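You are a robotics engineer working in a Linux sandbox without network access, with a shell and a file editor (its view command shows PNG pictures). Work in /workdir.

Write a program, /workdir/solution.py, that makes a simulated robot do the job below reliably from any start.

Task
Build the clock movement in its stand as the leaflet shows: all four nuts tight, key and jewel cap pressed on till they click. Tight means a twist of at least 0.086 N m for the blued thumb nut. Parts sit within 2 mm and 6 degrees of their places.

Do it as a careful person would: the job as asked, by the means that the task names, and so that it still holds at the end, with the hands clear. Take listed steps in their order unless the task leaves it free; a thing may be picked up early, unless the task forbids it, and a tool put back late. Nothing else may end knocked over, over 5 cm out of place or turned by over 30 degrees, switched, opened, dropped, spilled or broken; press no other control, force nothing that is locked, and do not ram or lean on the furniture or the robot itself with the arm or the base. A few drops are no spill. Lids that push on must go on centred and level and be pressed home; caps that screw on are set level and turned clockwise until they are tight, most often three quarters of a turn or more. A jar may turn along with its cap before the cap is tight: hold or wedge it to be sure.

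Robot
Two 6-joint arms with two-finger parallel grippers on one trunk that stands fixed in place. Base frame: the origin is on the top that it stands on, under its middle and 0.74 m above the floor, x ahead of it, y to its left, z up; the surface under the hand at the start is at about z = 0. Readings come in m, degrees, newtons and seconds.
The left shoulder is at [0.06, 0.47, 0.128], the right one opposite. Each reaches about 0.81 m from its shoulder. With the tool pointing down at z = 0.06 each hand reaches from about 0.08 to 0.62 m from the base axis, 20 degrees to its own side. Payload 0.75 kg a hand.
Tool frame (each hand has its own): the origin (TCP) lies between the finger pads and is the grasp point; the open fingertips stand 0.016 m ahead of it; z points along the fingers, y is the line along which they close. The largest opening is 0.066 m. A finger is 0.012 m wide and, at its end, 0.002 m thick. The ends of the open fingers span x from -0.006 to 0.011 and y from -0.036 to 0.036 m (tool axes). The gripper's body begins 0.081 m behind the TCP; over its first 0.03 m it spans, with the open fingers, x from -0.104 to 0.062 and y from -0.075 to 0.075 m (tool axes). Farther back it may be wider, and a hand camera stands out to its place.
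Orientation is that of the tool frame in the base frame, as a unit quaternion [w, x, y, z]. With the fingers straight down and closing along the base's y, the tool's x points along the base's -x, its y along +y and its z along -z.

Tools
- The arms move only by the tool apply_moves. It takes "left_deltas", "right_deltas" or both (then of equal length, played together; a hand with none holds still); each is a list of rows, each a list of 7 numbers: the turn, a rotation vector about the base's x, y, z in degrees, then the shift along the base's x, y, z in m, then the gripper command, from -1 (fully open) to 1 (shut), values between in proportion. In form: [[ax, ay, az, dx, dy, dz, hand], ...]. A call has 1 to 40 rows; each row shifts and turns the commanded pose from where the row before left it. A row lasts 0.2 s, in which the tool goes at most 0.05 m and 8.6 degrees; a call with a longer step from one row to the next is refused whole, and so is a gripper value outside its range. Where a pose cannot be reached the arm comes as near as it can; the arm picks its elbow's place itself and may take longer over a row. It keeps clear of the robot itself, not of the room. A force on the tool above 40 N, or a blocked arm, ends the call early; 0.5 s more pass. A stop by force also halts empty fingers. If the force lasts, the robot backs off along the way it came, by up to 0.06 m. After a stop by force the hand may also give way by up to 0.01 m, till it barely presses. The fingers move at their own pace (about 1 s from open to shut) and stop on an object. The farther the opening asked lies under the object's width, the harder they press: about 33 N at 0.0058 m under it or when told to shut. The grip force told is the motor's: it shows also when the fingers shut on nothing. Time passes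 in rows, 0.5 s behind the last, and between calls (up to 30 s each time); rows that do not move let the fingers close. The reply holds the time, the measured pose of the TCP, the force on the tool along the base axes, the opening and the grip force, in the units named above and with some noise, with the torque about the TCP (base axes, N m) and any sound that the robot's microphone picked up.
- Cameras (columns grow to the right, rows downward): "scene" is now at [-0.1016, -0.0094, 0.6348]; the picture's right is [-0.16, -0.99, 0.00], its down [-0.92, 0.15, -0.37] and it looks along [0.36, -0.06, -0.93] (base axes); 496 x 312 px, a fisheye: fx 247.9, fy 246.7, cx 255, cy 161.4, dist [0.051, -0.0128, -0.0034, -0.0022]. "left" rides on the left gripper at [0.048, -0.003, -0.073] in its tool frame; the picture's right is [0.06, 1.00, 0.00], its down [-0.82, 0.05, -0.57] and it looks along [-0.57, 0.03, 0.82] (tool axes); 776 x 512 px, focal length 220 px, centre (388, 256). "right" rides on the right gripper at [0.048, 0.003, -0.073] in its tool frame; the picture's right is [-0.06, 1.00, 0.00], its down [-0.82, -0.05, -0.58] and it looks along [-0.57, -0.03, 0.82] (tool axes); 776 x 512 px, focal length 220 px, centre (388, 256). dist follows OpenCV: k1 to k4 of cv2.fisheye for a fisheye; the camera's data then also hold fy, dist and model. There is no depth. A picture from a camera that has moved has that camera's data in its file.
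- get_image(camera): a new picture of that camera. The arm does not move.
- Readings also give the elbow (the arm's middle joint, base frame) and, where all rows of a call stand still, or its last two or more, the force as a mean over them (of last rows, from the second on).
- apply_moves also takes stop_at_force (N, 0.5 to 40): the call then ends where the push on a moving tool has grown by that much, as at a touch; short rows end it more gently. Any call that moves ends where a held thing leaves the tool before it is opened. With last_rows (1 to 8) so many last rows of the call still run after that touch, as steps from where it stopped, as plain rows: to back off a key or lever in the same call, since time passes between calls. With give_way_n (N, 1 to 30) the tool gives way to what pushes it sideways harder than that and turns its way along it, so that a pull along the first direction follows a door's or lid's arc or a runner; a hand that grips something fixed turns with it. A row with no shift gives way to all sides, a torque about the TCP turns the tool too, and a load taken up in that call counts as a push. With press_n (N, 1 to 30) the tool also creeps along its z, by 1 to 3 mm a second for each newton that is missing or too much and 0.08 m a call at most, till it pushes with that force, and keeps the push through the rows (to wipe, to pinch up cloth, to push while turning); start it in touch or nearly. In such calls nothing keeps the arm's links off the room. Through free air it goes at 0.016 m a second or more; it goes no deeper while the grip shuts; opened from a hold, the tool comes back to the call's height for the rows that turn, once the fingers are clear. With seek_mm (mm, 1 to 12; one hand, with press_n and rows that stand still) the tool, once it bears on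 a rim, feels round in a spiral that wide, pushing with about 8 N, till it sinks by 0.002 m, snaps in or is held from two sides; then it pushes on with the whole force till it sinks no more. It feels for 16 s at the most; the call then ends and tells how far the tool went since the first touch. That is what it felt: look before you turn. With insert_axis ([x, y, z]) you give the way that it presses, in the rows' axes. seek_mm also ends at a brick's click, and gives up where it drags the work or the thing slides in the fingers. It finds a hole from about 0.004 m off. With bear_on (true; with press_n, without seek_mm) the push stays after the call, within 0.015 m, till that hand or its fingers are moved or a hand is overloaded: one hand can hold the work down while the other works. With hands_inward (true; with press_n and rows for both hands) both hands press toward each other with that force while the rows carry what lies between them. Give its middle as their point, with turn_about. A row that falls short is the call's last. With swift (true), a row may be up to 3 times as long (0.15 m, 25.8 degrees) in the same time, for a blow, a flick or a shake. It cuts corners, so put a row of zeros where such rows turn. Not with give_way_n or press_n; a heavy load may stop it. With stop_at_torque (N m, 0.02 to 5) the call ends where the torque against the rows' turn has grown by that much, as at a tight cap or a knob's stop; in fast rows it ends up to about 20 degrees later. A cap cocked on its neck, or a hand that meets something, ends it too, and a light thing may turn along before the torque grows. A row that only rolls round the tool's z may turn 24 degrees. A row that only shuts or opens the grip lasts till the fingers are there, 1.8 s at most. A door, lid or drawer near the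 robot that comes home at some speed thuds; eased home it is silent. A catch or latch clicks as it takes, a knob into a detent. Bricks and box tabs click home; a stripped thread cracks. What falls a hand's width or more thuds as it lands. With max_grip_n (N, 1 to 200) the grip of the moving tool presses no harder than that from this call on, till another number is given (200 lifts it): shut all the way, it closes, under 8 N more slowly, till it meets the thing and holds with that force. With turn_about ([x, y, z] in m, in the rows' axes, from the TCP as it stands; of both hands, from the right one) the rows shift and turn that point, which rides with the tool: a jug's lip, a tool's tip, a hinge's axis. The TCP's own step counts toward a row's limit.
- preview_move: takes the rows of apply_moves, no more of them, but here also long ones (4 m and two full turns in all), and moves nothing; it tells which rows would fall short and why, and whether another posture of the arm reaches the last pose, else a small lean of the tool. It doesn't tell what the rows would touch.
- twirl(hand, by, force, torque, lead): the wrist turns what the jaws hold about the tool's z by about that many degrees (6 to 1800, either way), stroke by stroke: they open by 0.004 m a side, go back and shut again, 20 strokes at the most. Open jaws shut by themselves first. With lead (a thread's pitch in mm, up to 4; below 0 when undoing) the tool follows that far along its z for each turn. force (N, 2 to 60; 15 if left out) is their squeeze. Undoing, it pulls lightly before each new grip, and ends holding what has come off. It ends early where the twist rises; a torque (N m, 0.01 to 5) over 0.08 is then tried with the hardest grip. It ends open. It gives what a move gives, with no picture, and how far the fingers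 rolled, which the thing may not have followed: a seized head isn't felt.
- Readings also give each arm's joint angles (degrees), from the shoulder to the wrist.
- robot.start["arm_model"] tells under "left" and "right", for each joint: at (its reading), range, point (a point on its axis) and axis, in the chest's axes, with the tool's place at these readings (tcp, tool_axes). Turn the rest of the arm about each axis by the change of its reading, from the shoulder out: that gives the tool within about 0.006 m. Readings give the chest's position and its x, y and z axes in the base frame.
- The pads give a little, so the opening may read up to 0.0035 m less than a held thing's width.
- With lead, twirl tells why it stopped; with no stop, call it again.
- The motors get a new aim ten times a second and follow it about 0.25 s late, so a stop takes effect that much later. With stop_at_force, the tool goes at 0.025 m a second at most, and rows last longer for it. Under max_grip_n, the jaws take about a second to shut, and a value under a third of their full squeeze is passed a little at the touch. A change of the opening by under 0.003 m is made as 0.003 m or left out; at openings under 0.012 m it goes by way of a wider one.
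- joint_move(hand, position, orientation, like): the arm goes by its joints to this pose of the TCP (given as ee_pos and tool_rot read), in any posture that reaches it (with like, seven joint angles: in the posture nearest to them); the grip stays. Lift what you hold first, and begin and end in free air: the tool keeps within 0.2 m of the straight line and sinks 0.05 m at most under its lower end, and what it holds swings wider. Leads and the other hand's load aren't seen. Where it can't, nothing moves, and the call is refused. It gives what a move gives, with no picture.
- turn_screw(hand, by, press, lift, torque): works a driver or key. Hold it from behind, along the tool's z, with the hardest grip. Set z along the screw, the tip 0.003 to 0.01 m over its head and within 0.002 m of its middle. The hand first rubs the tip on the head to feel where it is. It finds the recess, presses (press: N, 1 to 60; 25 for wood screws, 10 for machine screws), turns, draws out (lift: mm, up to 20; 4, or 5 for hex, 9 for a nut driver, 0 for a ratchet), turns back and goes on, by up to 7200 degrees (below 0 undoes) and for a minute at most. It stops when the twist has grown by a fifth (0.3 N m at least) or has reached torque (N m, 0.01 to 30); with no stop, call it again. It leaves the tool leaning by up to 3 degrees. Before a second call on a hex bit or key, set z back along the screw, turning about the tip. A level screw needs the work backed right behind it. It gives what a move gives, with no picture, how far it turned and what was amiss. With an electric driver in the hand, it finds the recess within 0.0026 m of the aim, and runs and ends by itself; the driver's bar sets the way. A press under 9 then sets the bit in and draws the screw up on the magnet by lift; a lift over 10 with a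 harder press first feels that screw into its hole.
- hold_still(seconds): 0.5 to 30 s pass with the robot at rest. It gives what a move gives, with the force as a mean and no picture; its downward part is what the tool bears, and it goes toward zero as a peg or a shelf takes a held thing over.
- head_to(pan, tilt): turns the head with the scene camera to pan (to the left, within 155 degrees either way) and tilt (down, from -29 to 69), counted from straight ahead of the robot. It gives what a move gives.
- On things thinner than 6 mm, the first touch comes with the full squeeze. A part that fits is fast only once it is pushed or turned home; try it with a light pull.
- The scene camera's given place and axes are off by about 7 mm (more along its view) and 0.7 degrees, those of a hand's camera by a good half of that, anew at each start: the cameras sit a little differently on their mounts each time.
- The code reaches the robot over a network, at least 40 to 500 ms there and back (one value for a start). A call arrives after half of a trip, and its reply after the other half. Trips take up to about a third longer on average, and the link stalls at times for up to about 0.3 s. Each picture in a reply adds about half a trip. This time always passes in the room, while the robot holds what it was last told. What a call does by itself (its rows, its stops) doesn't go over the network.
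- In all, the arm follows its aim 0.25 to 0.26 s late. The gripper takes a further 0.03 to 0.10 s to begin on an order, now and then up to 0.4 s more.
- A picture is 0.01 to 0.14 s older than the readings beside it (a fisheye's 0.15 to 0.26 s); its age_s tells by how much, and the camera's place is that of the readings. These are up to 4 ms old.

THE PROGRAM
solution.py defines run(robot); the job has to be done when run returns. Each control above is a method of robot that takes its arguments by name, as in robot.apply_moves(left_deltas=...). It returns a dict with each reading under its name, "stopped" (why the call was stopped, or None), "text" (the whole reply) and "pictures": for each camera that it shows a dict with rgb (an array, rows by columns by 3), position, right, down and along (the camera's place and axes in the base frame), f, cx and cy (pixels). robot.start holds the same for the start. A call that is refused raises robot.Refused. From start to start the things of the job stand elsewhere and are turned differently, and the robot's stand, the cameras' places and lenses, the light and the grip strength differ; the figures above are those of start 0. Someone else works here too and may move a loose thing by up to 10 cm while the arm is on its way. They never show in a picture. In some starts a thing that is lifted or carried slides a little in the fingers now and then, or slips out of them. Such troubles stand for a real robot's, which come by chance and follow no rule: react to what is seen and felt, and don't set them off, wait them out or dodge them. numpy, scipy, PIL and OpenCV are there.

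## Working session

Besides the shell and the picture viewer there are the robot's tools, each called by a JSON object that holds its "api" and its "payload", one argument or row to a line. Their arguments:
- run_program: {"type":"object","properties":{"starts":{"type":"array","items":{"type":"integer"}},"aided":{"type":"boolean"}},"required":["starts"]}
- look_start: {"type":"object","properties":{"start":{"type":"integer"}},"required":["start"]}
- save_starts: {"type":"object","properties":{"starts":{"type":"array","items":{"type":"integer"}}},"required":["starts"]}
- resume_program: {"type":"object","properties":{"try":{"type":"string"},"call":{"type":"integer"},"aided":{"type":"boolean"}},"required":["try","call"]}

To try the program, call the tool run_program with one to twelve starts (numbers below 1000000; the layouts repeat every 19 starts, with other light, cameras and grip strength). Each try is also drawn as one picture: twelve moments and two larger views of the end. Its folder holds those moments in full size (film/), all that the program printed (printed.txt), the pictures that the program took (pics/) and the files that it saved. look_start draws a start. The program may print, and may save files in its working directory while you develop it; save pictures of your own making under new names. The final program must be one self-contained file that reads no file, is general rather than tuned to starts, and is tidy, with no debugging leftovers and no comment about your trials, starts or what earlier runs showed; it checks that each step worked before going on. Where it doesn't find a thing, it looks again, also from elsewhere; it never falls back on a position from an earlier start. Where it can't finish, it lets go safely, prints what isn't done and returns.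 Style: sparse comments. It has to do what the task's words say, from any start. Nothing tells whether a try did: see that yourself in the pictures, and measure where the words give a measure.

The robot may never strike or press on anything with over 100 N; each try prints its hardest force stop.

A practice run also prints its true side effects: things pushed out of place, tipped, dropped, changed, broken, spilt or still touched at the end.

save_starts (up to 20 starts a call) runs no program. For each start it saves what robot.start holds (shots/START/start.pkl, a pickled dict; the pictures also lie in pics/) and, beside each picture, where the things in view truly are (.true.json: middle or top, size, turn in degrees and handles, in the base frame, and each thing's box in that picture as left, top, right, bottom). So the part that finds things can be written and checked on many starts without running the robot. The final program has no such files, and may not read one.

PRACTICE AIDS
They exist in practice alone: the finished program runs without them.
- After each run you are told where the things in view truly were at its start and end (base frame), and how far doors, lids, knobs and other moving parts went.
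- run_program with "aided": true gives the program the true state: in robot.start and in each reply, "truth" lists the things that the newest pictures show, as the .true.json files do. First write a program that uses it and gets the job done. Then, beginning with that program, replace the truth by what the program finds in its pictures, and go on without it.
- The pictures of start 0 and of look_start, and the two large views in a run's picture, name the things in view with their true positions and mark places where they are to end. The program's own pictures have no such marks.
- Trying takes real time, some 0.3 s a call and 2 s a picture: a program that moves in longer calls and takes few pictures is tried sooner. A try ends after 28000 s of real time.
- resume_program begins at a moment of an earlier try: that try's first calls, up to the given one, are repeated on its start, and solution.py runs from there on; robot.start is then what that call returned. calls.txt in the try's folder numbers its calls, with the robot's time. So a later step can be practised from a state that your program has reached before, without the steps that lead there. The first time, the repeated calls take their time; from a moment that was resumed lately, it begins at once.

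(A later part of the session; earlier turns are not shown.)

```bash
cd /workdir; cat dev/vw.py dev/vf.py dev/vp.py dev/phys.py | head -120; grep -n "" runs/028_start4/notes.txt | sed -n '/large wheel at/,/does not go down/p' | cut -c1-150 | head -90
```

```text
from phys import *
def logof(run): return pickle.load(open(f'/workdir/runs/{run}/log.pkl','rb'))[0]
if __name__=='__main__':
    L=logof(sys.argv[1]);r=float(sys.argv[2]);ims=[]
    for n in sys.argv[3:]:
        e=L[int(n)-1];v=view_of(e);P=apply(v.arm.tool,[3,0,15+r*.35]);ims.append(zoom(v,P,r,420,n))
    grid(ims,3,'/workdir/v/a.png')
from vw import *
KINDS={k.name:k for k in ORDER}
ims=[]
for a in sys.argv[1:]:
    if 'start' in a: L=logof(a);continue
    e=L[int(a)-1];v=view_of(e);near=v.altered(v.arm.lens,v.blocked)
    for w in ('before','after'): ims.append(draw(near,[(KINDS[e['kind']].shape,e[w])],size=310,label=a+w))
grid(ims,4,'/workdir/v/a.png')
from vw import *
ims=[]
for a in sys.argv[1:]:
    if 'start' in a: L=logof(a);continue
    e=L[int(a)-1];v=view_of(e);ims.append(draw(v,[(PLATE,e['plate'])],scale=.83,box=(0,0,776,400),label=a))
grid(ims,2,'/workdir/v/a.png')
from rig import *
NAMES={'spring barrel':BARREL,'large clock wheel':LARGE,'medium clock wheel':MEDIUM,'small clock wheel':SMALL,'escape wheel':ESCAPE,'pallet anchor':ANCHOR,'brass pillar':PILLAR,'cross bridge':CROSS,'straight bridge':STRAIGHT,'blued thumb nut':NUT,'balance wheel':BALANCE,'ratchet wheel':RATCHET,'jewel cap':CAP,'winding key':KEY}
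def true_pose(t):
    k=NAMES[t['name']];c=np.array(t['centre'])*1000
    R=rot_z(t['yaw'])@rot_x(t['tilt'] if t['tilt']>3 else 0);mid=(k.cloud.min(0)+k.cloud.max(0))/2
    return pose(R,c-R@mid)
def true_parts(things): return [Part(NAMES[t['name']],true_pose(t)) for t in things if t['name'] in NAMES]
def true_ground(things):
    H=np.zeros(MAP_SIZE,np.float32)
    for t in things:
        c=np.array(t['centre'])*1000;s=np.array(t['size'])*500;T=pose(rot_z(t['yaw']),(c[0],c[1],0))
        if 'board' in t['name'] or 'rest' in t['name'] or 'leaflet' in t['name']:
            P=np.array([(x,y,0) for x in np.arange(-s[0],s[0],.7) for y in np.arange(-s[1],s[1],.7)])
            P[:,2]=8 if 'leaflet' not in t['name'] else 265*(1-np.abs(P[:,1])/s[1]);stamp(H,apply(T,P))
    for c,r,h in (((0,0),45,600),((60,470),105,150),((60,-470),105,150)): stamp(H,lattice(r,1.)+[*c,h])
    return H
def calibrated(b,key):
    import os
    f=f'/workdir/dev/cal_{key}.pkl';C=b.calibration
    if os.path.exists(f):
        C.held=pickle.load(open(f,'rb'));C.plate=C.held[1];C.cover=C.held[2]
        for a in b.arms: a.errors=C.held[0][C.columns(a)].copy()
    else: b.calibrate();pickle.dump(C.held,open(f,'wb'))
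SHOTS=[]
def shot(v,items,label='',size=390):
    SHOTS.append(draw(v,items,size=size,label=label))
def flush(name='shots'):
    for i in range(0,len(SHOTS),16): grid(SHOTS[i:i+16],4,f'{name}{i//16}.png')
def told(arm): return ' | '.join(l for l in arm.text.split('\n') if not l.startswith(('left','right','chest','head','time')))
def seated_fit(b,arm,kind,seat,spin=0):
    v=b.look(arm);P=b.learn_from(v);S=b.seat_pose(seat,P)@pose(rot_z(spin));res=[]
    for h in np.arange(-2,seat[3]-seat[2]+1,2.):
        G=fit(kind.shape,[v],shifted(S,UP*h),spread([1,1,5],[.3,.3,1.5]),reaches=(2.5,2,1.5,1.5));res.append((G.score,h,G))
    G=max(res,key=lambda r:r[0])[2];print('  seated',P is not None,round(G.score,2),gap(inverse(S)@G.pose,np.eye(4)).round(1),'others',np.round([r[0] for r in res][::3],2))
    shot(v,[(kind.shape,G.pose)],kind.name);return G
def dev_job(robot,key,done=0):
    b=Hands(robot);record(b);calibrated(b,key)
    things=pickle.load(open(f'/workdir/runs/009_start{key}/log.pkl','rb'))[1];b.parts=true_parts(things);b.ground=true_ground(things)
    steps=[(k,s) for k in ORDER for s in k.seats]
    return b,steps
def choose(b,kind,seat):
    best=[]
    for part in b.parts:
        if part.kind is kind and part.seat is None:
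            room=b.room(part)
            P=plans(b.arms,kind,Site(part.squared(),room,60,part.cloud()),Site(shifted(b.seat_pose(seat),UP*2*bool(kind.crown)),room,70),kind.spins)
            if P: best.append((P[0].cost,part,P[0]))
    return min(best,key=lambda k:k[0])[1:]
def mark(b,part,seat):
    part.seat=seat;part.pose=b.seat_pose(seat);b.built=b.built.joined(part.kind.shape,seat[:3],.5*(part.kind in (CROSS,STRAIGHT,NUT)))
def resumed(robot,key,n):
    b=Hands(robot);record(b);calibrated(b,key)
    things=pickle.load(open(f'/workdir/runs/009_start{key}/log.pkl','rb'))[1];b.parts=true_parts(things);b.ground=true_ground(things)
    steps=[(k,s) for k in ORDER for s in k.seats]
    for kind,seat in steps[:n]: mark(b,choose(b,kind,seat)[0],seat)
    return b,steps[n:]
def quiet(*keep):
    import load
    load.note=lambda *w: print(*w) if w[0].strip() in keep else None
56:[369s 67p] large wheel at [482.  68.  19.] tilt 0 left 315 20 cost 1.6 direct
57:[372s 68p]    sight 0.74 [-0.1 -0.  -0.  -0.1 -0.   0.6]
58:[373s 69p]    sight 0.71 [-0.1  0.  -0.  -0.1 -0.   0.3]
59:[377s 69p]    reach [-0.1 -0.2 -0.1  0.4 -0.6  4. ] -2.4
60:[377s 69p] PRINT Trying again: the fingers did not get down beside the large wheel.
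61:[395s 75p] identify 7 1 [] -> []
62:[395s 75p] large wheel at [481.  68.  19.] tilt 0 left 345 32 cost 2.5 direct
63:[399s 76p]    sight 0.71 [ 0.1 -0.1  0.   0.6  0.2  0.4]
64:[400s 77p]    sight 0.71 [ 0.   0.   0.  -0.2 -0.   0.3]
65:[405s 77p]    reach [-0.2  0.  -0.1  0.3 -0.4  2.6] -1.0
66:[408s 78p]    follow 0 0.63 [-0.3 -0.2  0.3] [0.  0.6 0.1] [0.63 0.63 0.53 0.64 0.63 0.42 0.32 0.37 0.32]
67:[413s 79p]    follow 0 0.59 [-0.1 -0.2  0.3] [ 0.1 -0.  -0.1] [0.59 0.58 0.4  0.59 0.27 0.41 0.56 0.4  0.35]
68:[417s 80p]    follow 0 0.63 [-0.  -0.   0.1] [ 0.  0. -0.] [0.63 0.62 0.62 0.62 0.62 0.32 0.3  0.3  0.31]
69:[421s 80p]    peck 1.0 [-0.3 -0.1  0.   0.8 -0.  -0. ] -5.4
70:[421s 80p]    peck 1.1 [ 0.3  0.2 -0.1 -0.4  1.2  0. ] -0.1
71:[422s 80p]    peck 2.0 [-0.1  0.3 -0.  -0.5  0.5  0. ] -3.6
72:[423s 80p]    peck 2.1 [ 0.1 -0.1  0.1 -0.5  0.5  0. ] 0.2
73:[424s 80p]    peck 3.5 [ 0.1 -0.1  0.2 -0.2  0.2  0. ] -0.6
74:[424s 80p]    lower [ 0.3  0.1 39.6] -0.6 [ 0.2 -1.4  3.7]
75:[425s 80p]    lower [ 0.4  0.5 33.1] 0.4 [-0.1 -0.5  4.7]
76:[426s 80p]    lower [ 0.3  0.3 26. ] -0.4 [-1.1  2.1  3.9]
77:[428s 80p]    lower [ 0.7  0.6 20.6] 2.4 [-0.7  1.9  6.8]
78:[429s 80p]    lower [ 1.1  0.7 18.2] 7.8 [ 0.4  1.3 12.2]
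79:[430s 80p]    lower [ 1.7  0.9 18. ] 14.6 [-2.1  7.  19. ]
80:[437s 81p]    follow 0 0.54 [ 0.  -0.8  0.2] [0.4 0.  0.2] [0.54 0.51 0.41 0.45 0.47 0.42 0.42 0.57 0.4 ]
81:[441s 82p]    follow 0.045 0.61 [-0.1 -3.  -0.5] [-0.2 -0.  -0.2] [0.56 0.5  0.4  0.61 0.52 0.35 0.59 0.4  0.6 ]
82:[443s 82p]    peck -3.7 [ 0.4  0.1  0.  -0.8  0.   0. ] -0.8
83:[444s 82p]    peck -3.4 [ 0.4  0.1  0.  -0.7  0.2  0. ] 3.3
84:[444s 82p]    peck -1.4 [-0.1  0.1 -0.1  0.  -0.1 -0. ] 0.2
85:[445s 82p]    peck -0.2 [-0.1 -0.  -0.1  0.9  0.4 -0. ] 0.0
86:[446s 82p]    peck -0.1 [-0.2  0.  -0.1  1.   0.5 -0. ] 1.0
87:[446s 82p]    peck 0.3 [ 0.2  0.2 -0.   0.5  1.2  0. ] 4.8
88:[447s 82p]    peck 0.6 [ 0.2 -0.1 -0.1  0.8  1.2  0. ] 3.0
89:[448s 82p]    peck 0.7 [ 0.2 -0.1 -0.1  0.7  0.9  0. ] 3.6
90:[448s 82p]    peck 1.3 [ 0.2 -0.2  0.   0.7  0.6  0. ] 4.0
91:[449s 82p]    peck 2.4 [ 0.   0.2  0.4  0.1 -0.   0. ] 0.6
92:[450s 82p]    peck 3.3 [ 0.   0.1  0.  -0.1  0.3  0. ] 4.6
93:[450s 82p]    lower [ 0.3  0.2 39.8] 4.6 [-0.1  0.   3.5]
94:[451s 82p]    lower [ 0.2  0.1 33.2] 5.9 [ 1.1 -0.5  4.8]
95:[452s 82p]    lower [ 0.2  0.1 27.5] 5.2 [ 0.7 -1.6  4.1]
96:[453s 82p]    lower [ 0.   0.1 18.5] 5.6 [ 0.4 -1.4  4.4]
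97:[454s 82p]    lower [ 0.7  0.6 15.5] 12.2 [ 0.5 -2.4 11. ]
98:[455s 82p]    lower [ 1.2  0.9 15.6] 17.2 [-1.2  2.  16.1]
99:[462s 83p]    follow 0 0.61 [-0.1 -0.7  0.2] [0.1 0.1 0.1] [0.61 0.63 0.4  0.62 0.62 0.34 0.42 0.25 0.35]
100:[468s 84p]    follow 0 0.59 [-0.  -0.1  0. ] [-0.  0.  0.] [0.59 0.52 0.62 0.61 0.45 0.61 0.36 0.36 0.3 ]
101:[471s 84p]    peck -3.8 [ 0.1  0.3 -0.2 -0.7  0.1  0. ] 0.2
102:[472s 84p]    peck -2.1 [-0.1  0.1 -0.1 -0.6 -0.3 -0. ] 0.6
103:[473s 84p]    peck -0.4 [-0.  -0.2 -0.1  0.9 -0.7 -0. ] 2.0
104:[473s 84p]    peck 0.0 [-0.2 -0.2 -0.1  0.9 -0.8 -0. ] 2.4
105:[474s 84p]    peck 1.0 [-0.3 -0.3 -0.1  0.7 -0.7 -0. ] -0.8
106:[474s 84p]    peck 2.2 [ 0.2  0.1 -0.3 -0.4  0.6  0. ] 2.6
107:[475s 84p]    peck 2.3 [ 0.2  0.1 -0.3 -0.5  0.5  0. ] 3.2
108:[476s 84p]    peck 3.6 [ 0.3  0.2  0.4 -0.4  0.5  0. ] 3.4
109:[476s 84p]    lower [ 0.7  0.5 39.5] 3.4 [ 1.4 -2.8  4.1]
110:[477s 84p]    lower [ 0.6  0.4 32.8] 2.8 [ 1.6 -4.7  3.6]
111:[478s 84p]    lower [ 0.6  0.5 27. ] 3.8 [ 0.4 -2.   4.6]
112:[479s 84p]    lower [ 0.6  0.7 19.7] 3.2 [ 0.5 -2.5  3.9]
113:[480s 84p]    lower [ 1.   0.9 14.5] 6.4 [-0.4 -0.9  7.1]
114:[481s 84p]    lower [ 1.5  1.1 14.2] 10.8 [-5.7 12.8 11.5]
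115:[485s 84p] PRINT Trying again: the large wheel does not go down its pin.
117:[510s 86p] large wheel at [ 100. -110.   19.] tilt 0 right 90 10 cost 0.3 direct
118:[513s 87p]    sight 0.12 [-0.   0.  -0.   3.4 -7.7 -0.1]
119:[513s 87p] PRINT Trying again: the large wheel is not where it was.
120:[540s 95p] identify 9 0 [('large wheel', array([103., -98.,  17.]), 45, np.float64(0.47))] -> [('large wheel', array([104., -97.,  16.]), 48, np.f
121:[540s 95p] large wheel at [104. -97.  16.] tilt 48 left 195 -22 cost 3.1 direct
122:[544s 96p]    sight 0.77 [-0.8 -0.1  0.3 -0.4 -3.4 -0. ]
123:[546s 97p]    sight 0.75 [-0.2 -0.1  0.1  0.2 -0.2 -0.2]
124:[550s 97p]    reach [ 0.  -0.3 -0.3  0.2  0.3 -0.5] 0.7
125:[554s 98p]    follow 0 0.62 [0.6 0.7 1. ] [-0.1 -0.9  0.3] [0.62 0.64 0.63 0.64 0.62 0.59 0.48 0.42 0.54]
126:[560s 99p]    follow 0 0.64 [-0.4 -0.8 -0.9] [ 0.1 -0.1 -0.1] [0.64 0.65 0.64 0.64 0.65 0.64 0.42 0.47 0.22]
127:[565s 100p]    follow 0 0.46 [-0.2  0.3 -0.3] [ 0.1  0.1 -0.1] [0.46 0.47 0.47 0.39 0.24 0.19 0.23 0.25 0.37]
128:[571s 100p]    peck -4.0 [ 0.4  0.2 -0.2 -0.9  0.3  0. ] 0.4
129:[572s 100p]    peck -1.6 [-0.  -0.1  0.1  0.3 -0.5 -0. ] -1.8
130:[573s 100p]    peck -0.8 [-0.2 -0.1  0.1  0.6 -0.8 -0. ] -0.1
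131:[573s 100p]    peck 0.3 [-0.3 -0.2  0.2  0.5 -0.5 -0. ] -0.6
132:[574s 100p]    peck 0.7 [-0.3 -0.2  0.2  0.4 -0.4 -0. ] -0.8
133:[575s 100p]    peck 1.5 [ 0.1  0.3 -0.4 -0.3  1.   0. ] 3.9
134:[575s 100p]    peck 1.6 [ 0.1  0.4  0.  -0.1  1.1  0. ] 3.4
135:[576s 100p]    peck 2.1 [ 0.4  0.1 -0.1 -0.1  1.3  0. ] 5.5
136:[577s 100p]    peck 5.7 [0.3 0.1 0.1 0.3 1.  0. ] 3.3
137:[577s 100p]    lower [ 1.2 -0.2 37.4] 3.3 [ 1.9 -3.8  3.9]
138:[578s 100p]    lower [ 1.1 -0.  32. ] 3.7 [ 0.  -1.2  4.3]
139:[579s 100p]    lower [ 1.  -0.2 25.2] 4.3 [ 1.2 -4.1  4.9]
140:[580s 100p]    lower [ 1.2 -0.1 20.2] 5.2 [ 1.4 -2.3  5.8]
141:[581s 100p]    lower [ 0.9 -0.1 13.3] 5.5 [-0.2 -0.5  6.1]
142:[582s 100p]    lower [ 0.4 -0.2  3. ] 2.0 [-2.3  2.8  2.6]
143:[583s 100p]    lower [0.7 0.  1.3] 4.0 [ 0.3 -0.5  4.6]
144:[584s 100p]    lower [0.9 0.1 0.6] 8.6 [ 2.2 -5.5  9.2]
145:[588s 101p]    inspect 0.46 0.58 [-0.3  0.1 -0.  -0.4 -0.1 -1.2] [0.46 0.46 0.42 0.31 0.21 0.2 ]
146:[588s 101p] medium wheel at [488. 258.  20.] tilt 0 left 300 32 cost 1.8 direct
```

```bash
cd /workdir; python dev/vw.py 028_start4 110 133 136 139 142 145 147
```

```text
(no output)
```

View /workdir/v/a.png

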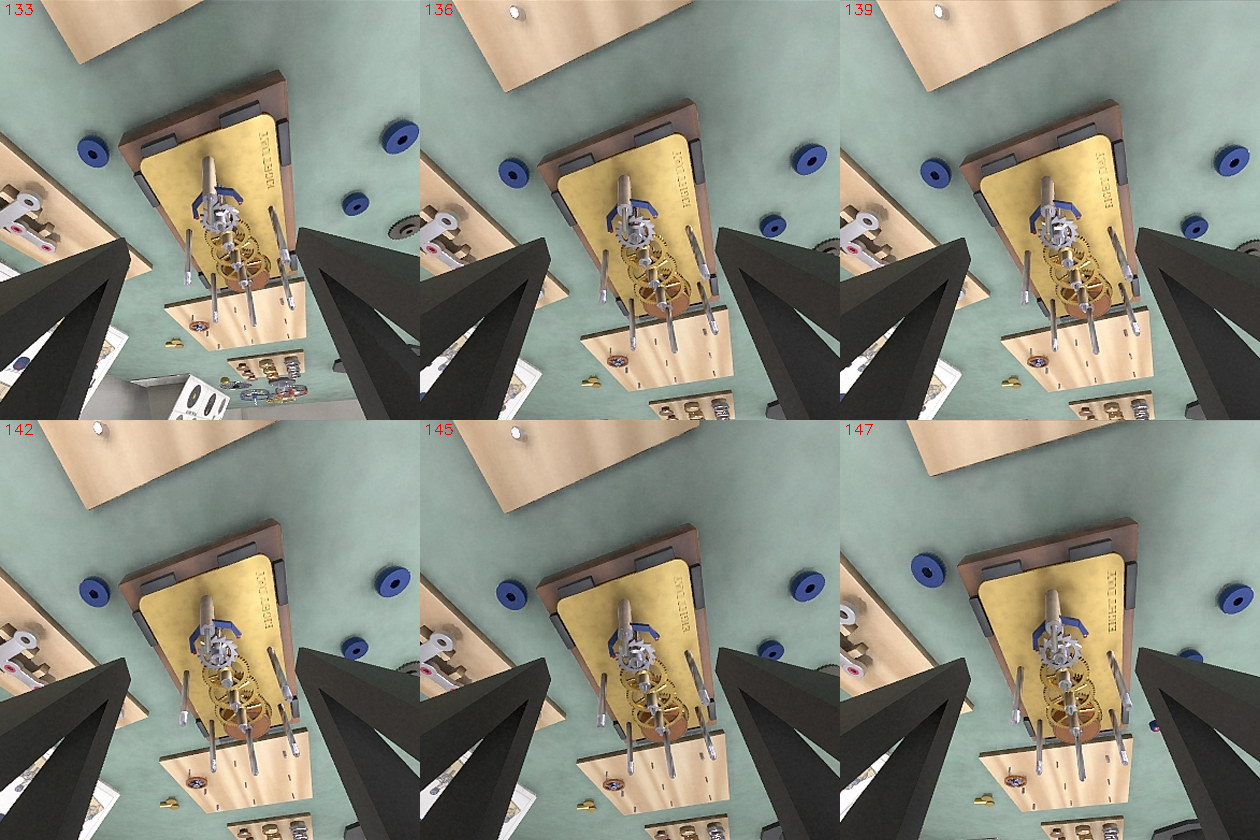

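```bash
cd /workdir; grep -n "" runs/028_start3/notes.txt | sed -n '/balance wheel at/,$p' | cut -c1-190 | head -40; python dev/vp.py 028_start4 79 84 99 100
```

```text
444:[1493s 190p] balance wheel at [259. 276.  13.] tilt 0 left 0 20 cost 1.1 direct
445:[1496s 191p]    sight 0.82 [ 0.1 -0.1 -0.  -0.4  3.3  2.8]
446:[1497s 192p]    sight 0.81 [ 0.1  0.1  0.  -0.4 -0.1  0.6]
447:[1500s 192p]    reach [-0.  -0.1 -0.1 -0.1 -0.2  1.6] -3.0
448:[1503s 193p]    follow 0.045 0.74 [ 0.6 12.6 -2.6] [ 0.  -0.1  0.1] [0.34 0.74 0.74 0.45 0.74 0.74 0.49 0.75 0.43]
449:[1504s 193p] PRINT Trying again: the balance wheel is not in the fingers.
450:[1508s 195p]    inspect 0.15 0.21 [-0.1  0.1  0.   0.   0.1 12.2] [0.15 0.14 0.12 0.1 ]
451:[1510s 196p]    inspect 0.16 0.88 [-0.4 -0.1 -0.   0.1 -0.1 14. ] [0.16 0.16 0.14 0.12]
452:[1512s 197p]    inspect 0.18 0.89 [ 0.2 -0.1 -0.  -0.  -0.1 12.3] [0.18 0.18 0.14 0.12]
453:[1514s 198p]    inspect 0.17 0.88 [-0.9 -0.2 -0.1 -0.4  0.2 14.4] [0.17 0.16 0.14 0.14]
454:[1536s 206p] identify 12 0 [('balance wheel', array([409., 212.,   8.]), 175, np.float64(0.21))] -> []
455:[1543s 206p] identify 14 0 [] -> []
456:[1596s 240p] identify 32 4 [] -> []
457:[1600s 240p] balance wheel at [262. 325.  15.] tilt 1 left 240 32 cost 1.8 direct
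458:[1605s 241p]    sight 0.86 [ 0.1 -0.1 -0.   0.6 -0.1 -0.2]
459:[1606s 242p]    sight 0.82 [-0.  -0.1 -0.  -0.1 -0.3 -0.4]
460:[1607s 242p]    reach [ 0.2  0.1  0.   0.7 -0.  -0.6] 6.2
461:[1610s 243p]    follow 0 0.36 [ 0.2 -0.4 -0.3] [-0.2 -0.4 -0.2] [0.36 0.39 0.37 0.34 0.47 0.48 0.43 0.42 0.44]
462:[1615s 244p]    follow 0 0.35 [-0.2  0.8  0.6] [-0.  -0.1  0. ] [0.35 0.33 0.36 0.35 0.46 0.41 0.41 0.45 0.46]
463:[1617s 245p]    follow 0 0.35 [-0.2  0.7  0.8] [-0.1  0.1  0. ] [0.35 0.35 0.37 0.37 0.44 0.48 0.41 0.45 0.46]
464:[1621s 245p]    peck 0.3 [ 0.3 -0.2 -0.  -0.9 -0.3 -0. ] -2.8
465:[1621s 245p]    peck 0.1 [ 0.2  0.2 -0.1  0.4  0.1  0. ] -5.1
466:[1622s 245p]    peck -0.0 [ 0.2  0.2 -0.1  0.4 -0.   0. ] -1.8
467:[1622s 245p]    peck 0.0 [-0.1  0.2  0.3  1.3 -0.2  0. ] -4.5
468:[1623s 245p]    peck -0.1 [ 0.   0.1  0.4  1.4 -0.3  0. ] -4.1
469:[1624s 245p]    peck -0.0 [ 0.1 -0.2  0.2  1.4 -0.3 -0. ] -1.3
470:[1624s 245p]    peck 0.1 [ 0.2 -0.3 -0.   0.6 -0.8 -0. ] -2.5
471:[1624s 245p]    peck -0.4 [ 0.   0.1 -0.1 -0.7 -1.3  0. ] -3.1
472:[1625s 245p]    peck -0.5 [ 0.   0.1 -0.1 -0.7 -1.2  0. ] -1.8
473:[1625s 245p]    peck -2.2 [-0.2  0.  -0.2 -0.9 -1.2 -0. ] -5.1
474:[1625s 245p]    peck -3.7 [ 0.   0.  -0.1 -0.5  0.1 -0. ] -2.4
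475:[1626s 245p]    peck -4.0 [ 0.  -0.  -0.3 -0.   0.4 -0. ] 0.8
476:[1626s 245p]    peck -3.8 [ 0.7  0.2  0.  -0.1  2.1  0.1] 0.7
477:[1626s 245p]    peck -3.6 [0.7 0.1 0.  0.  2.  0. ] -0.7
478:[1627s 245p]    peck -2.3 [ 0.1 -0.1 -0.1  0.9  0.3 -0. ] -0.8
479:[1627s 245p]    peck -2.2 [ 0.1 -0.1 -0.1  0.9  0.3 -0. ] -1.2
480:[1628s 245p]    peck -1.4 [-0.4  0.1  0.4  1.2 -0.7 -0. ] -1.3
481:[1628s 245p]    peck -1.3 [-0.4  0.1  0.4  1.2 -0.8 -0. ] 1.1
482:[1628s 245p]    peck -1.5 [-0.3  0.  -0.1  0.4 -0.9 -0. ] -1.5
483:[1629s 245p]    peck -2.7 [ 0.3  0.2  0.  -0.3  0.9  0. ] 2.2
```

View /workdir/v/a.png

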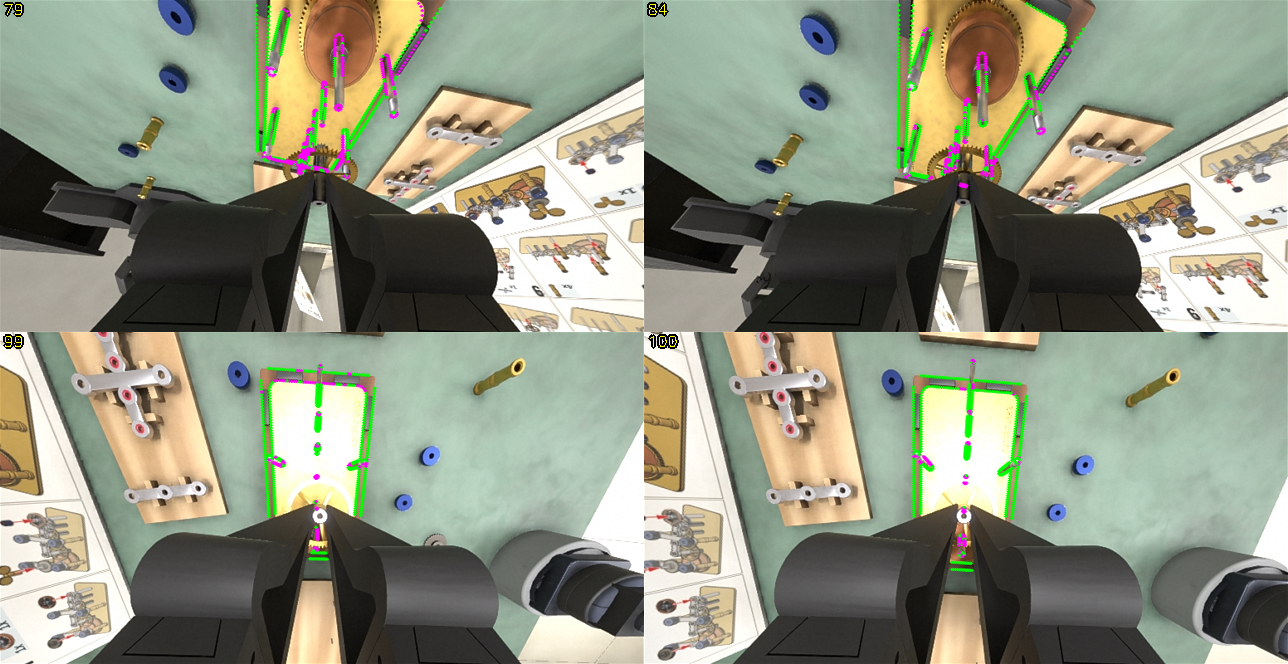

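```bash
cd /workdir; python dev/vf.py 028_start3 193 243 245 028_start6 205 028_start7 94 028_start4 116; cat src/g_map.py
```

```text
MAT, WOOD, GLARE, STEEL, BRASS, BLUE, RED, UNSEEN = range(8)
CELL, BOARD_TOP = 2, 8.0
LEVELS = np.array([2, 5, 8, 11, 14, 17, 20, 24, 28, 32, 36, 40, 44])
GRID = np.dstack(np.meshgrid(*(np.arange(n // CELL) * CELL + low for n, low in zip(MAP_SIZE, MAP_ORIGIN)), [0], indexing="ij"))
FIXED = np.maximum.reduce([height * (np.linalg.norm(GRID - middle, axis=2) < radius) for middle, radius, height in (
    ((0, 0, 0), 52, 25), ((-5, 0, 0), 40, 600), *(((60, y, 0), *size) for y in (-470, 470) for size in ((108, 45), (75, 190))))]).astype(np.float32)


def chroma(rgb):
    logs = np.log(cv2.GaussianBlur(rgb.astype(np.float32), (0, 0), 0.7) + 8)
    return logs[..., 0] - logs[..., 1], logs[..., 2] - logs[..., 1], logs[..., 1]


def mat_colour(views):
    """The green mat's chroma, as one camera renders it."""
    red, blue, light = (np.concatenate(part) for part in zip(*(chroma(view.rgb[:200:3, ::3]) for view in views)))
    mat = (light > 4) & (red < np.percentile(red[light > 4], 8) + 0.07)
    for _ in range(2):
        colour = np.median(red[mat]), np.median(blue[mat])
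        mat = (light > 4) & (np.abs(red - colour[0]) < 0.06) & (np.abs(blue - colour[1]) < 0.06)
    return colour


def materials(view, mat):
    red, blue, light = chroma(view.rgb)
    red, blue, coded = red - mat[0], blue - mat[1], np.clip(light * 40, 0, 255).astype(np.uint8)
    even = cv2.absdiff(coded, cv2.medianBlur(coded, 15)) < 11
    pale = even & (blue > -0.34) & (red < 0.5)
    tests = {UNSEEN: view.blocked > 0, MAT: even & (np.abs(red) < 0.085) & (np.abs(blue) < 0.1),
             WOOD: pale & (red > 0.2) & (blue < -0.06), GLARE: pale & (view.rgb[..., 0] > 245),
             BLUE: blue > 0.3, RED: red > 0.55, BRASS: blue < -0.34}
    return np.select(list(tests.values()), list(tests), STEEL).astype(np.uint8)


def disc(diameter):
    return cv2.getStructuringElement(cv2.MORPH_ELLIPSE, (int(diameter / CELL) | 1,) * 2)


def covered(view, points, margin=0):
    """The pixels within the hull of these points."""
    mask = np.zeros_like(view.blocked)
    ahead = points[apply(inverse(view.pose), points)[:, 2] > 5]
    if len(ahead):
        cv2.fillConvexPoly(mask, cv2.convexHull(view.project(ahead).clip(-9000, 9000).round().astype(np.int32)), 1)
    return cv2.dilate(mask, np.ones((2 * margin + 1,) * 2)) > 0


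def vote(views, masks, z):
    """The share of the views in which each cell of the level z falls on the mask, and their weight."""
    total = np.zeros((*MAP_SIZE // CELL, 2), np.float32)
    for view, mask in zip(views, masks):
        lens = np.array([[view.f, 0, view.centre[0]], [0, view.f, view.centre[1]], [0, 0, 1]])
        spread_out = np.c_[[0, CELL, 0], [CELL, 0, 0], np.r_[MAP_ORIGIN, z] - view.pose[:3, 3]]
        total += cv2.warpPerspective(np.dstack([mask * view.trust, view.trust]).astype(np.float32), lens @ view.pose[:3, :3].T @ spread_out,
                                     total.shape[1::-1], flags=cv2.INTER_LINEAR | cv2.WARP_INVERSE_MAP)
    return total[..., 0] / (total[..., 1] + 1e-3), total[..., 1]


def coarse_cells(points):
    return tuple(at // CELL for at in cells(points))


def fine(coarse):
    return np.kron(coarse, np.ones((CELL, CELL))).astype(np.float32)


def inside(where, half):
    return (np.abs(apply(inverse(where), GRID)[..., :2]) < half).all(2)


def silhouette(view, points):
    """The window of the picture round these points, and their mask in it."""
    uv = view.project(points).round().astype(int)
    low, high = np.clip(uv.min(0) - 9, 0, view.size - 1), np.clip(uv.max(0) + 10, 1, view.size)
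    uv = uv[((uv >= low) & (uv < high)).all(1)] - low
    mask = np.zeros((high - low)[::-1], np.uint8)
    mask[uv[:, 1], uv[:, 0]] = 1
    return np.s_[low[1]:high[1], low[0]:high[0]], cv2.morphologyEx(mask, cv2.MORPH_CLOSE, np.ones((3, 3)))


class Layout:
    """What a round of views tells of the bench: boards, tall things, and small things standing about."""

    def __init__(self, views, plate, earlier=None):
        self.views, self.plate = views, plate
        self.taken = (FIXED > 0) | inside(plate, (90, 52))
        for view in views:
            self.prepare(view)
        self.boards = earlier.boards if earlier else self.find_boards()
        self.floor = sum((inside(*board) for board in self.boards), 0 * FIXED).clip(0, 1) * BOARD_TOP
        self.tall = earlier.tall if earlier else self.find_tall()
        self.shunned = cv2.dilate(np.maximum(self.tall, FIXED), disc(14)) > 0
        for view in views:
            self.mark_oddities(view)

    def add(self, view):
        self.prepare(view)
        self.mark_oddities(view)
        self.views.append(view)

    def prepare(self, view):
        view.materials = materials(view, view.arm.mat)
        far = np.linalg.norm(view.on_mat() - view.pose[:3, 3], axis=2)
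        usable = view.blocked == 0
        for corners in (((-89, -51, -PLATE_TOP), (89, 51, 2)), ((-74, -42, 0), (74, 42, 58))):
            usable &= ~covered(view, apply(self.plate, box_points(*corners, 20)))
        view.trust = (np.clip((400 - far) / 170, 0, 1) ** 2 * usable).astype(np.float16)

    def share(self, kinds, z):
        return vote(self.views, [np.isin(view.materials, kinds) for view in self.views], z)

    def level(self, points):
        return self.floor[coarse_cells(points)]

    def find_boards(self):
        wood, weight = self.share((WOOD, GLARE), BOARD_TOP)
        grain = self.share((WOOD,), BOARD_TOP)[0]
        bare = (self.share((MAT,), BOARD_TOP)[0] > 0.25) | (weight < 0.05) | self.taken
        count, labels = cv2.connectedComponents(cv2.morphologyEx((~bare).astype(np.uint8), cv2.MORPH_OPEN, disc(62)))
        boards = []
        for area in (labels == k for k in range(1, count)):
            middle, size, angle = cv2.minAreaRect(GRID[area][:, :2].astype(np.float32))
            if wood[area].mean() > 0.5 and grain[area].mean() > 0.15 and max(size) < 250:
                boards.append((pose(rot_z(angle), (*middle, 0)), np.array(size) / 2 + 0.5))
        return boards

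    def find_tall(self):
        """The leaflets, as slopes that rise from where the mat ends."""
        hidden = np.uint8((self.share((MAT,), 0)[0] < 0.2) & (self.floor == 0) & ~self.taken & (GRID[..., 0] > 300))
        hidden = cv2.dilate(hidden & cv2.dilate(cv2.morphologyEx(hidden, cv2.MORPH_OPEN, disc(70)), disc(24)), disc(8))
        return np.minimum(cv2.distanceTransform(hidden, cv2.DIST_L2, 5) * CELL * 2.8, 275)

    def mark_oddities(self, view):
        """Marks the pixels that are neither mat nor board."""
        view.odd = view.materials > MAT
        for where, half in self.boards:
            outer = covered(view, apply(where, box_points((*-half - 2, 0), (*half + 2, BOARD_TOP), 20)), 2)
            inner = covered(view, apply(where, box_points((*-half + 5, BOARD_TOP), (*half - 5, BOARD_TOP), 20)))
            view.odd &= ~outer | (view.materials > GLARE)
            view.trust[outer & ~inner & (view.materials < BRASS)] *= 0.05
        view.trust[self.shunned[coarse_cells(view.on_mat())]] = 0

    def explain(self, part):
        for view in self.views:
            if apply(inverse(view.pose), part.middle)[2] > 50:
                window, mask = silhouette(view, part.cloud())
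                view.trust[window][cv2.dilate(mask, np.ones((9, 9))) > 0] = 0

    def carve(self):
        """For each level, the cells that most views see as odd."""
        masks = [cv2.dilate(view.odd.astype(np.uint8), np.ones((3, 3))) for view in self.views]
        free = ~self.taken & ~self.shunned
        shares = [vote(self.views, masks, z) for z in LEVELS]
        return np.array([(share > 0.62) & (weight > 0.4) & free & (z > self.floor) for z, (share, weight) in zip(LEVELS, shares)])

    def spots(self):
        """Where things seem to stand, the bulkiest first."""
        filled = self.carve()
        bulk = cv2.GaussianBlur((filled * np.exp(-LEVELS / 30)[:, None, None]).sum(0), (0, 0), 3.0)
        bulk += 1e-9 * np.arange(bulk.size).reshape(bulk.shape)
        peaks = (bulk >= cv2.dilate(bulk, disc(22))) & (bulk > 0.3) & inside(pose(None, (300, 0, 0)), (310, 540)) & ~self.shunned
        return list(GRID[peaks][np.argsort(-bulk[peaks])].astype(float))

    def ground(self):
        """The heights of all that has not been explained as a part."""
        filled = self.carve()
        rooted = np.cumprod(filled | (LEVELS[:, None, None] <= self.floor), axis=0) * filled
        things = (rooted * LEVELS[:, None, None]).max(0)
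        things = np.where(things > self.floor + 4, np.minimum(things + 3, 15), 0)
        return np.maximum(self.bare(), fine(things))

    def bare(self):
        return fine(np.maximum.reduce([self.floor, self.tall, FIXED]))
```

View /workdir/v/a.png

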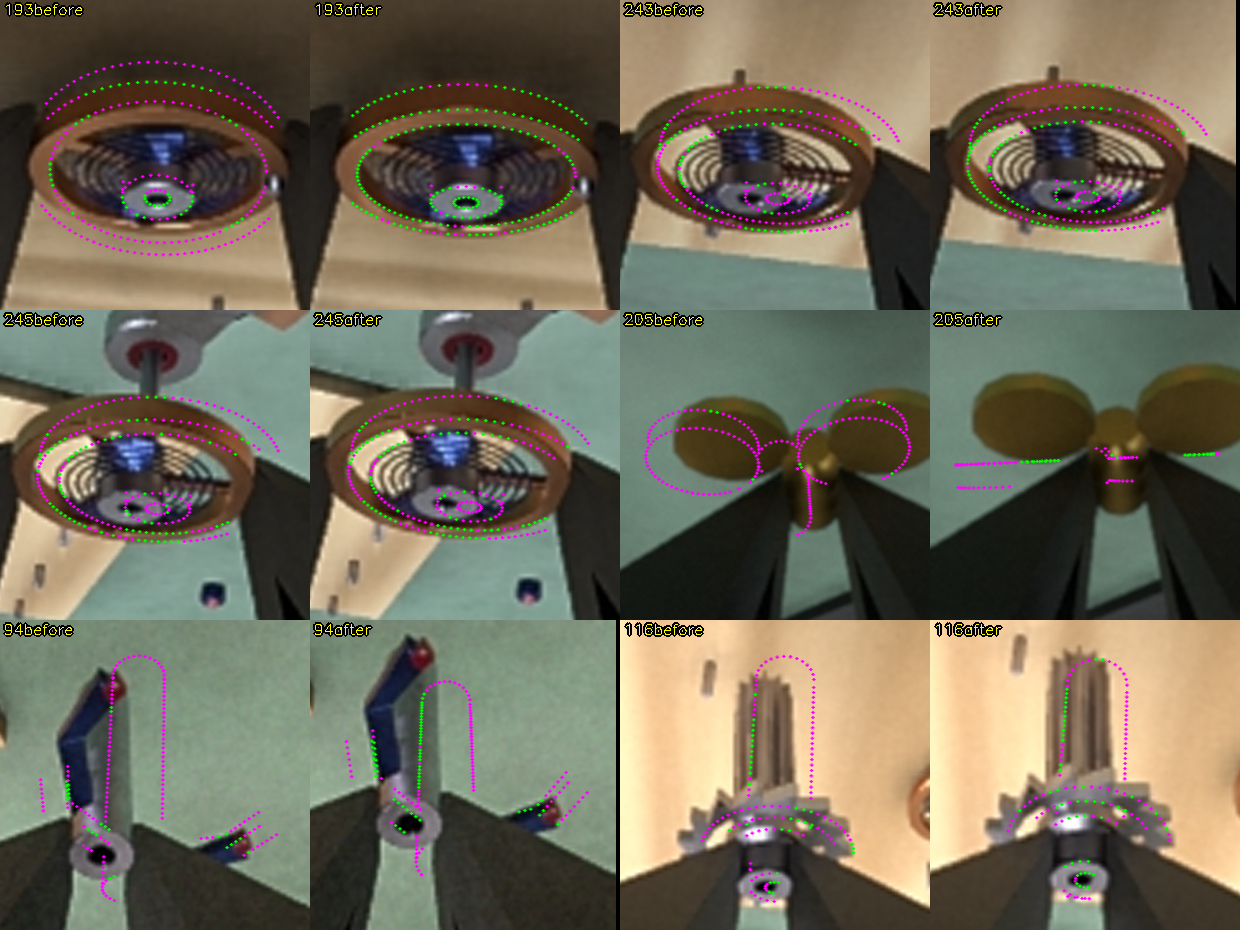

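```bash
cd /workdir; for r in runs/02[678]_*; do awk -v r=$(basename $r) '/ at \[/{k=$3" "$4; p=$0; sub(/.*tilt/,"tilt",p)} /follow 0.09/{print r, k, substr(p,1,22), $0}' $r/notes.txt; done | cut -c1-200; cat /tmp/f2.py
```

```text
028_start11 cross bridge tilt 0 right 90 10 cos [757s 138p]    follow 0.09 0.55 [-0.2  0.4  0.2] [-1.2 -0.1 -0.9] [0.43 0.43 0.43 0.34 0.53 0.55 0.4  0.32 0.31]
028_start11 ratchet wheel tilt 34 left 0 0 cost  [1851s 195p]    follow 0.09 0.39 [ -1.6 -12.5  -1.5] [-2.5  0.6  1.5] [0.09 0.16 0.15 0.15 0.23 0.37 0.39 0.22 0.24]
028_start14 pallet anchor tilt 0 right 180 10 co [616s 98p]    follow 0.09 0.71 [ 1.7  2.5 10.2] [-3.6  0.   6.6] [0.62 0.63 0.63 0.63 0.71 0.27 0.28 0.28 0.71]
028_start14 ratchet wheel tilt 0 left 285 10 cos [1889s 230p]    follow 0.09 0.5 [-0.2 -0.1 -1.3] [ 2.5 -0.7 -3.2] [0.41 0.4  0.4  0.41 0.41 0.5  0.48 0.33 0.31]
028_start14 winding key tilt 90 left 270 55 co [2001s 244p]    follow 0.09 0.68 [-0.1 -3.2  0.5] [-7.  -0.1  6.5] [0.59 0.39 0.43 0.41 0.66 0.68 0.67 0.51 0.7 ]
028_start6 winding key tilt 91 right 90 -62 c [1523s 205p]    follow 0.09 0.32 [-0.3 34.9  1.6] [-1.6 -0.2  7.2] [0.05 0.15 0.14 0.11 0.3  0.15 0.14 0.32 0.11]
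028_start7 pallet anchor tilt 0 left 15 32 cost [668s 102p]    follow 0.09 0.39 [-1.   1.2 14.1] [-3.3  1.   4.5] [0.28 0.24 0.19 0.29 0.39 0.16 0.17 0.27 0.26]
import sys;sys.path.insert(0,'/workdir/dev')
from vw import *
import load
KINDS={k.name:k for k in ORDER}
class H(Hold):
    def __init__(s,e,v): s.arm=v.arm;s.kind=KINDS[e['kind']];s.pose=s.settled=e['before']
    def check(s): pass
for r in sys.argv[1:]:
    L=logof(r);n=0
    for i,e in enumerate(L):
        if 'before' in e:
            v=view_of(e);h=H(e,v);out=[];load.note=lambda *w:out.append(w);h.follow(v);n+=1
            if out[0][1]: print(r,i+1,e['kind'],*out[0][1:])
    print(r,n)
```

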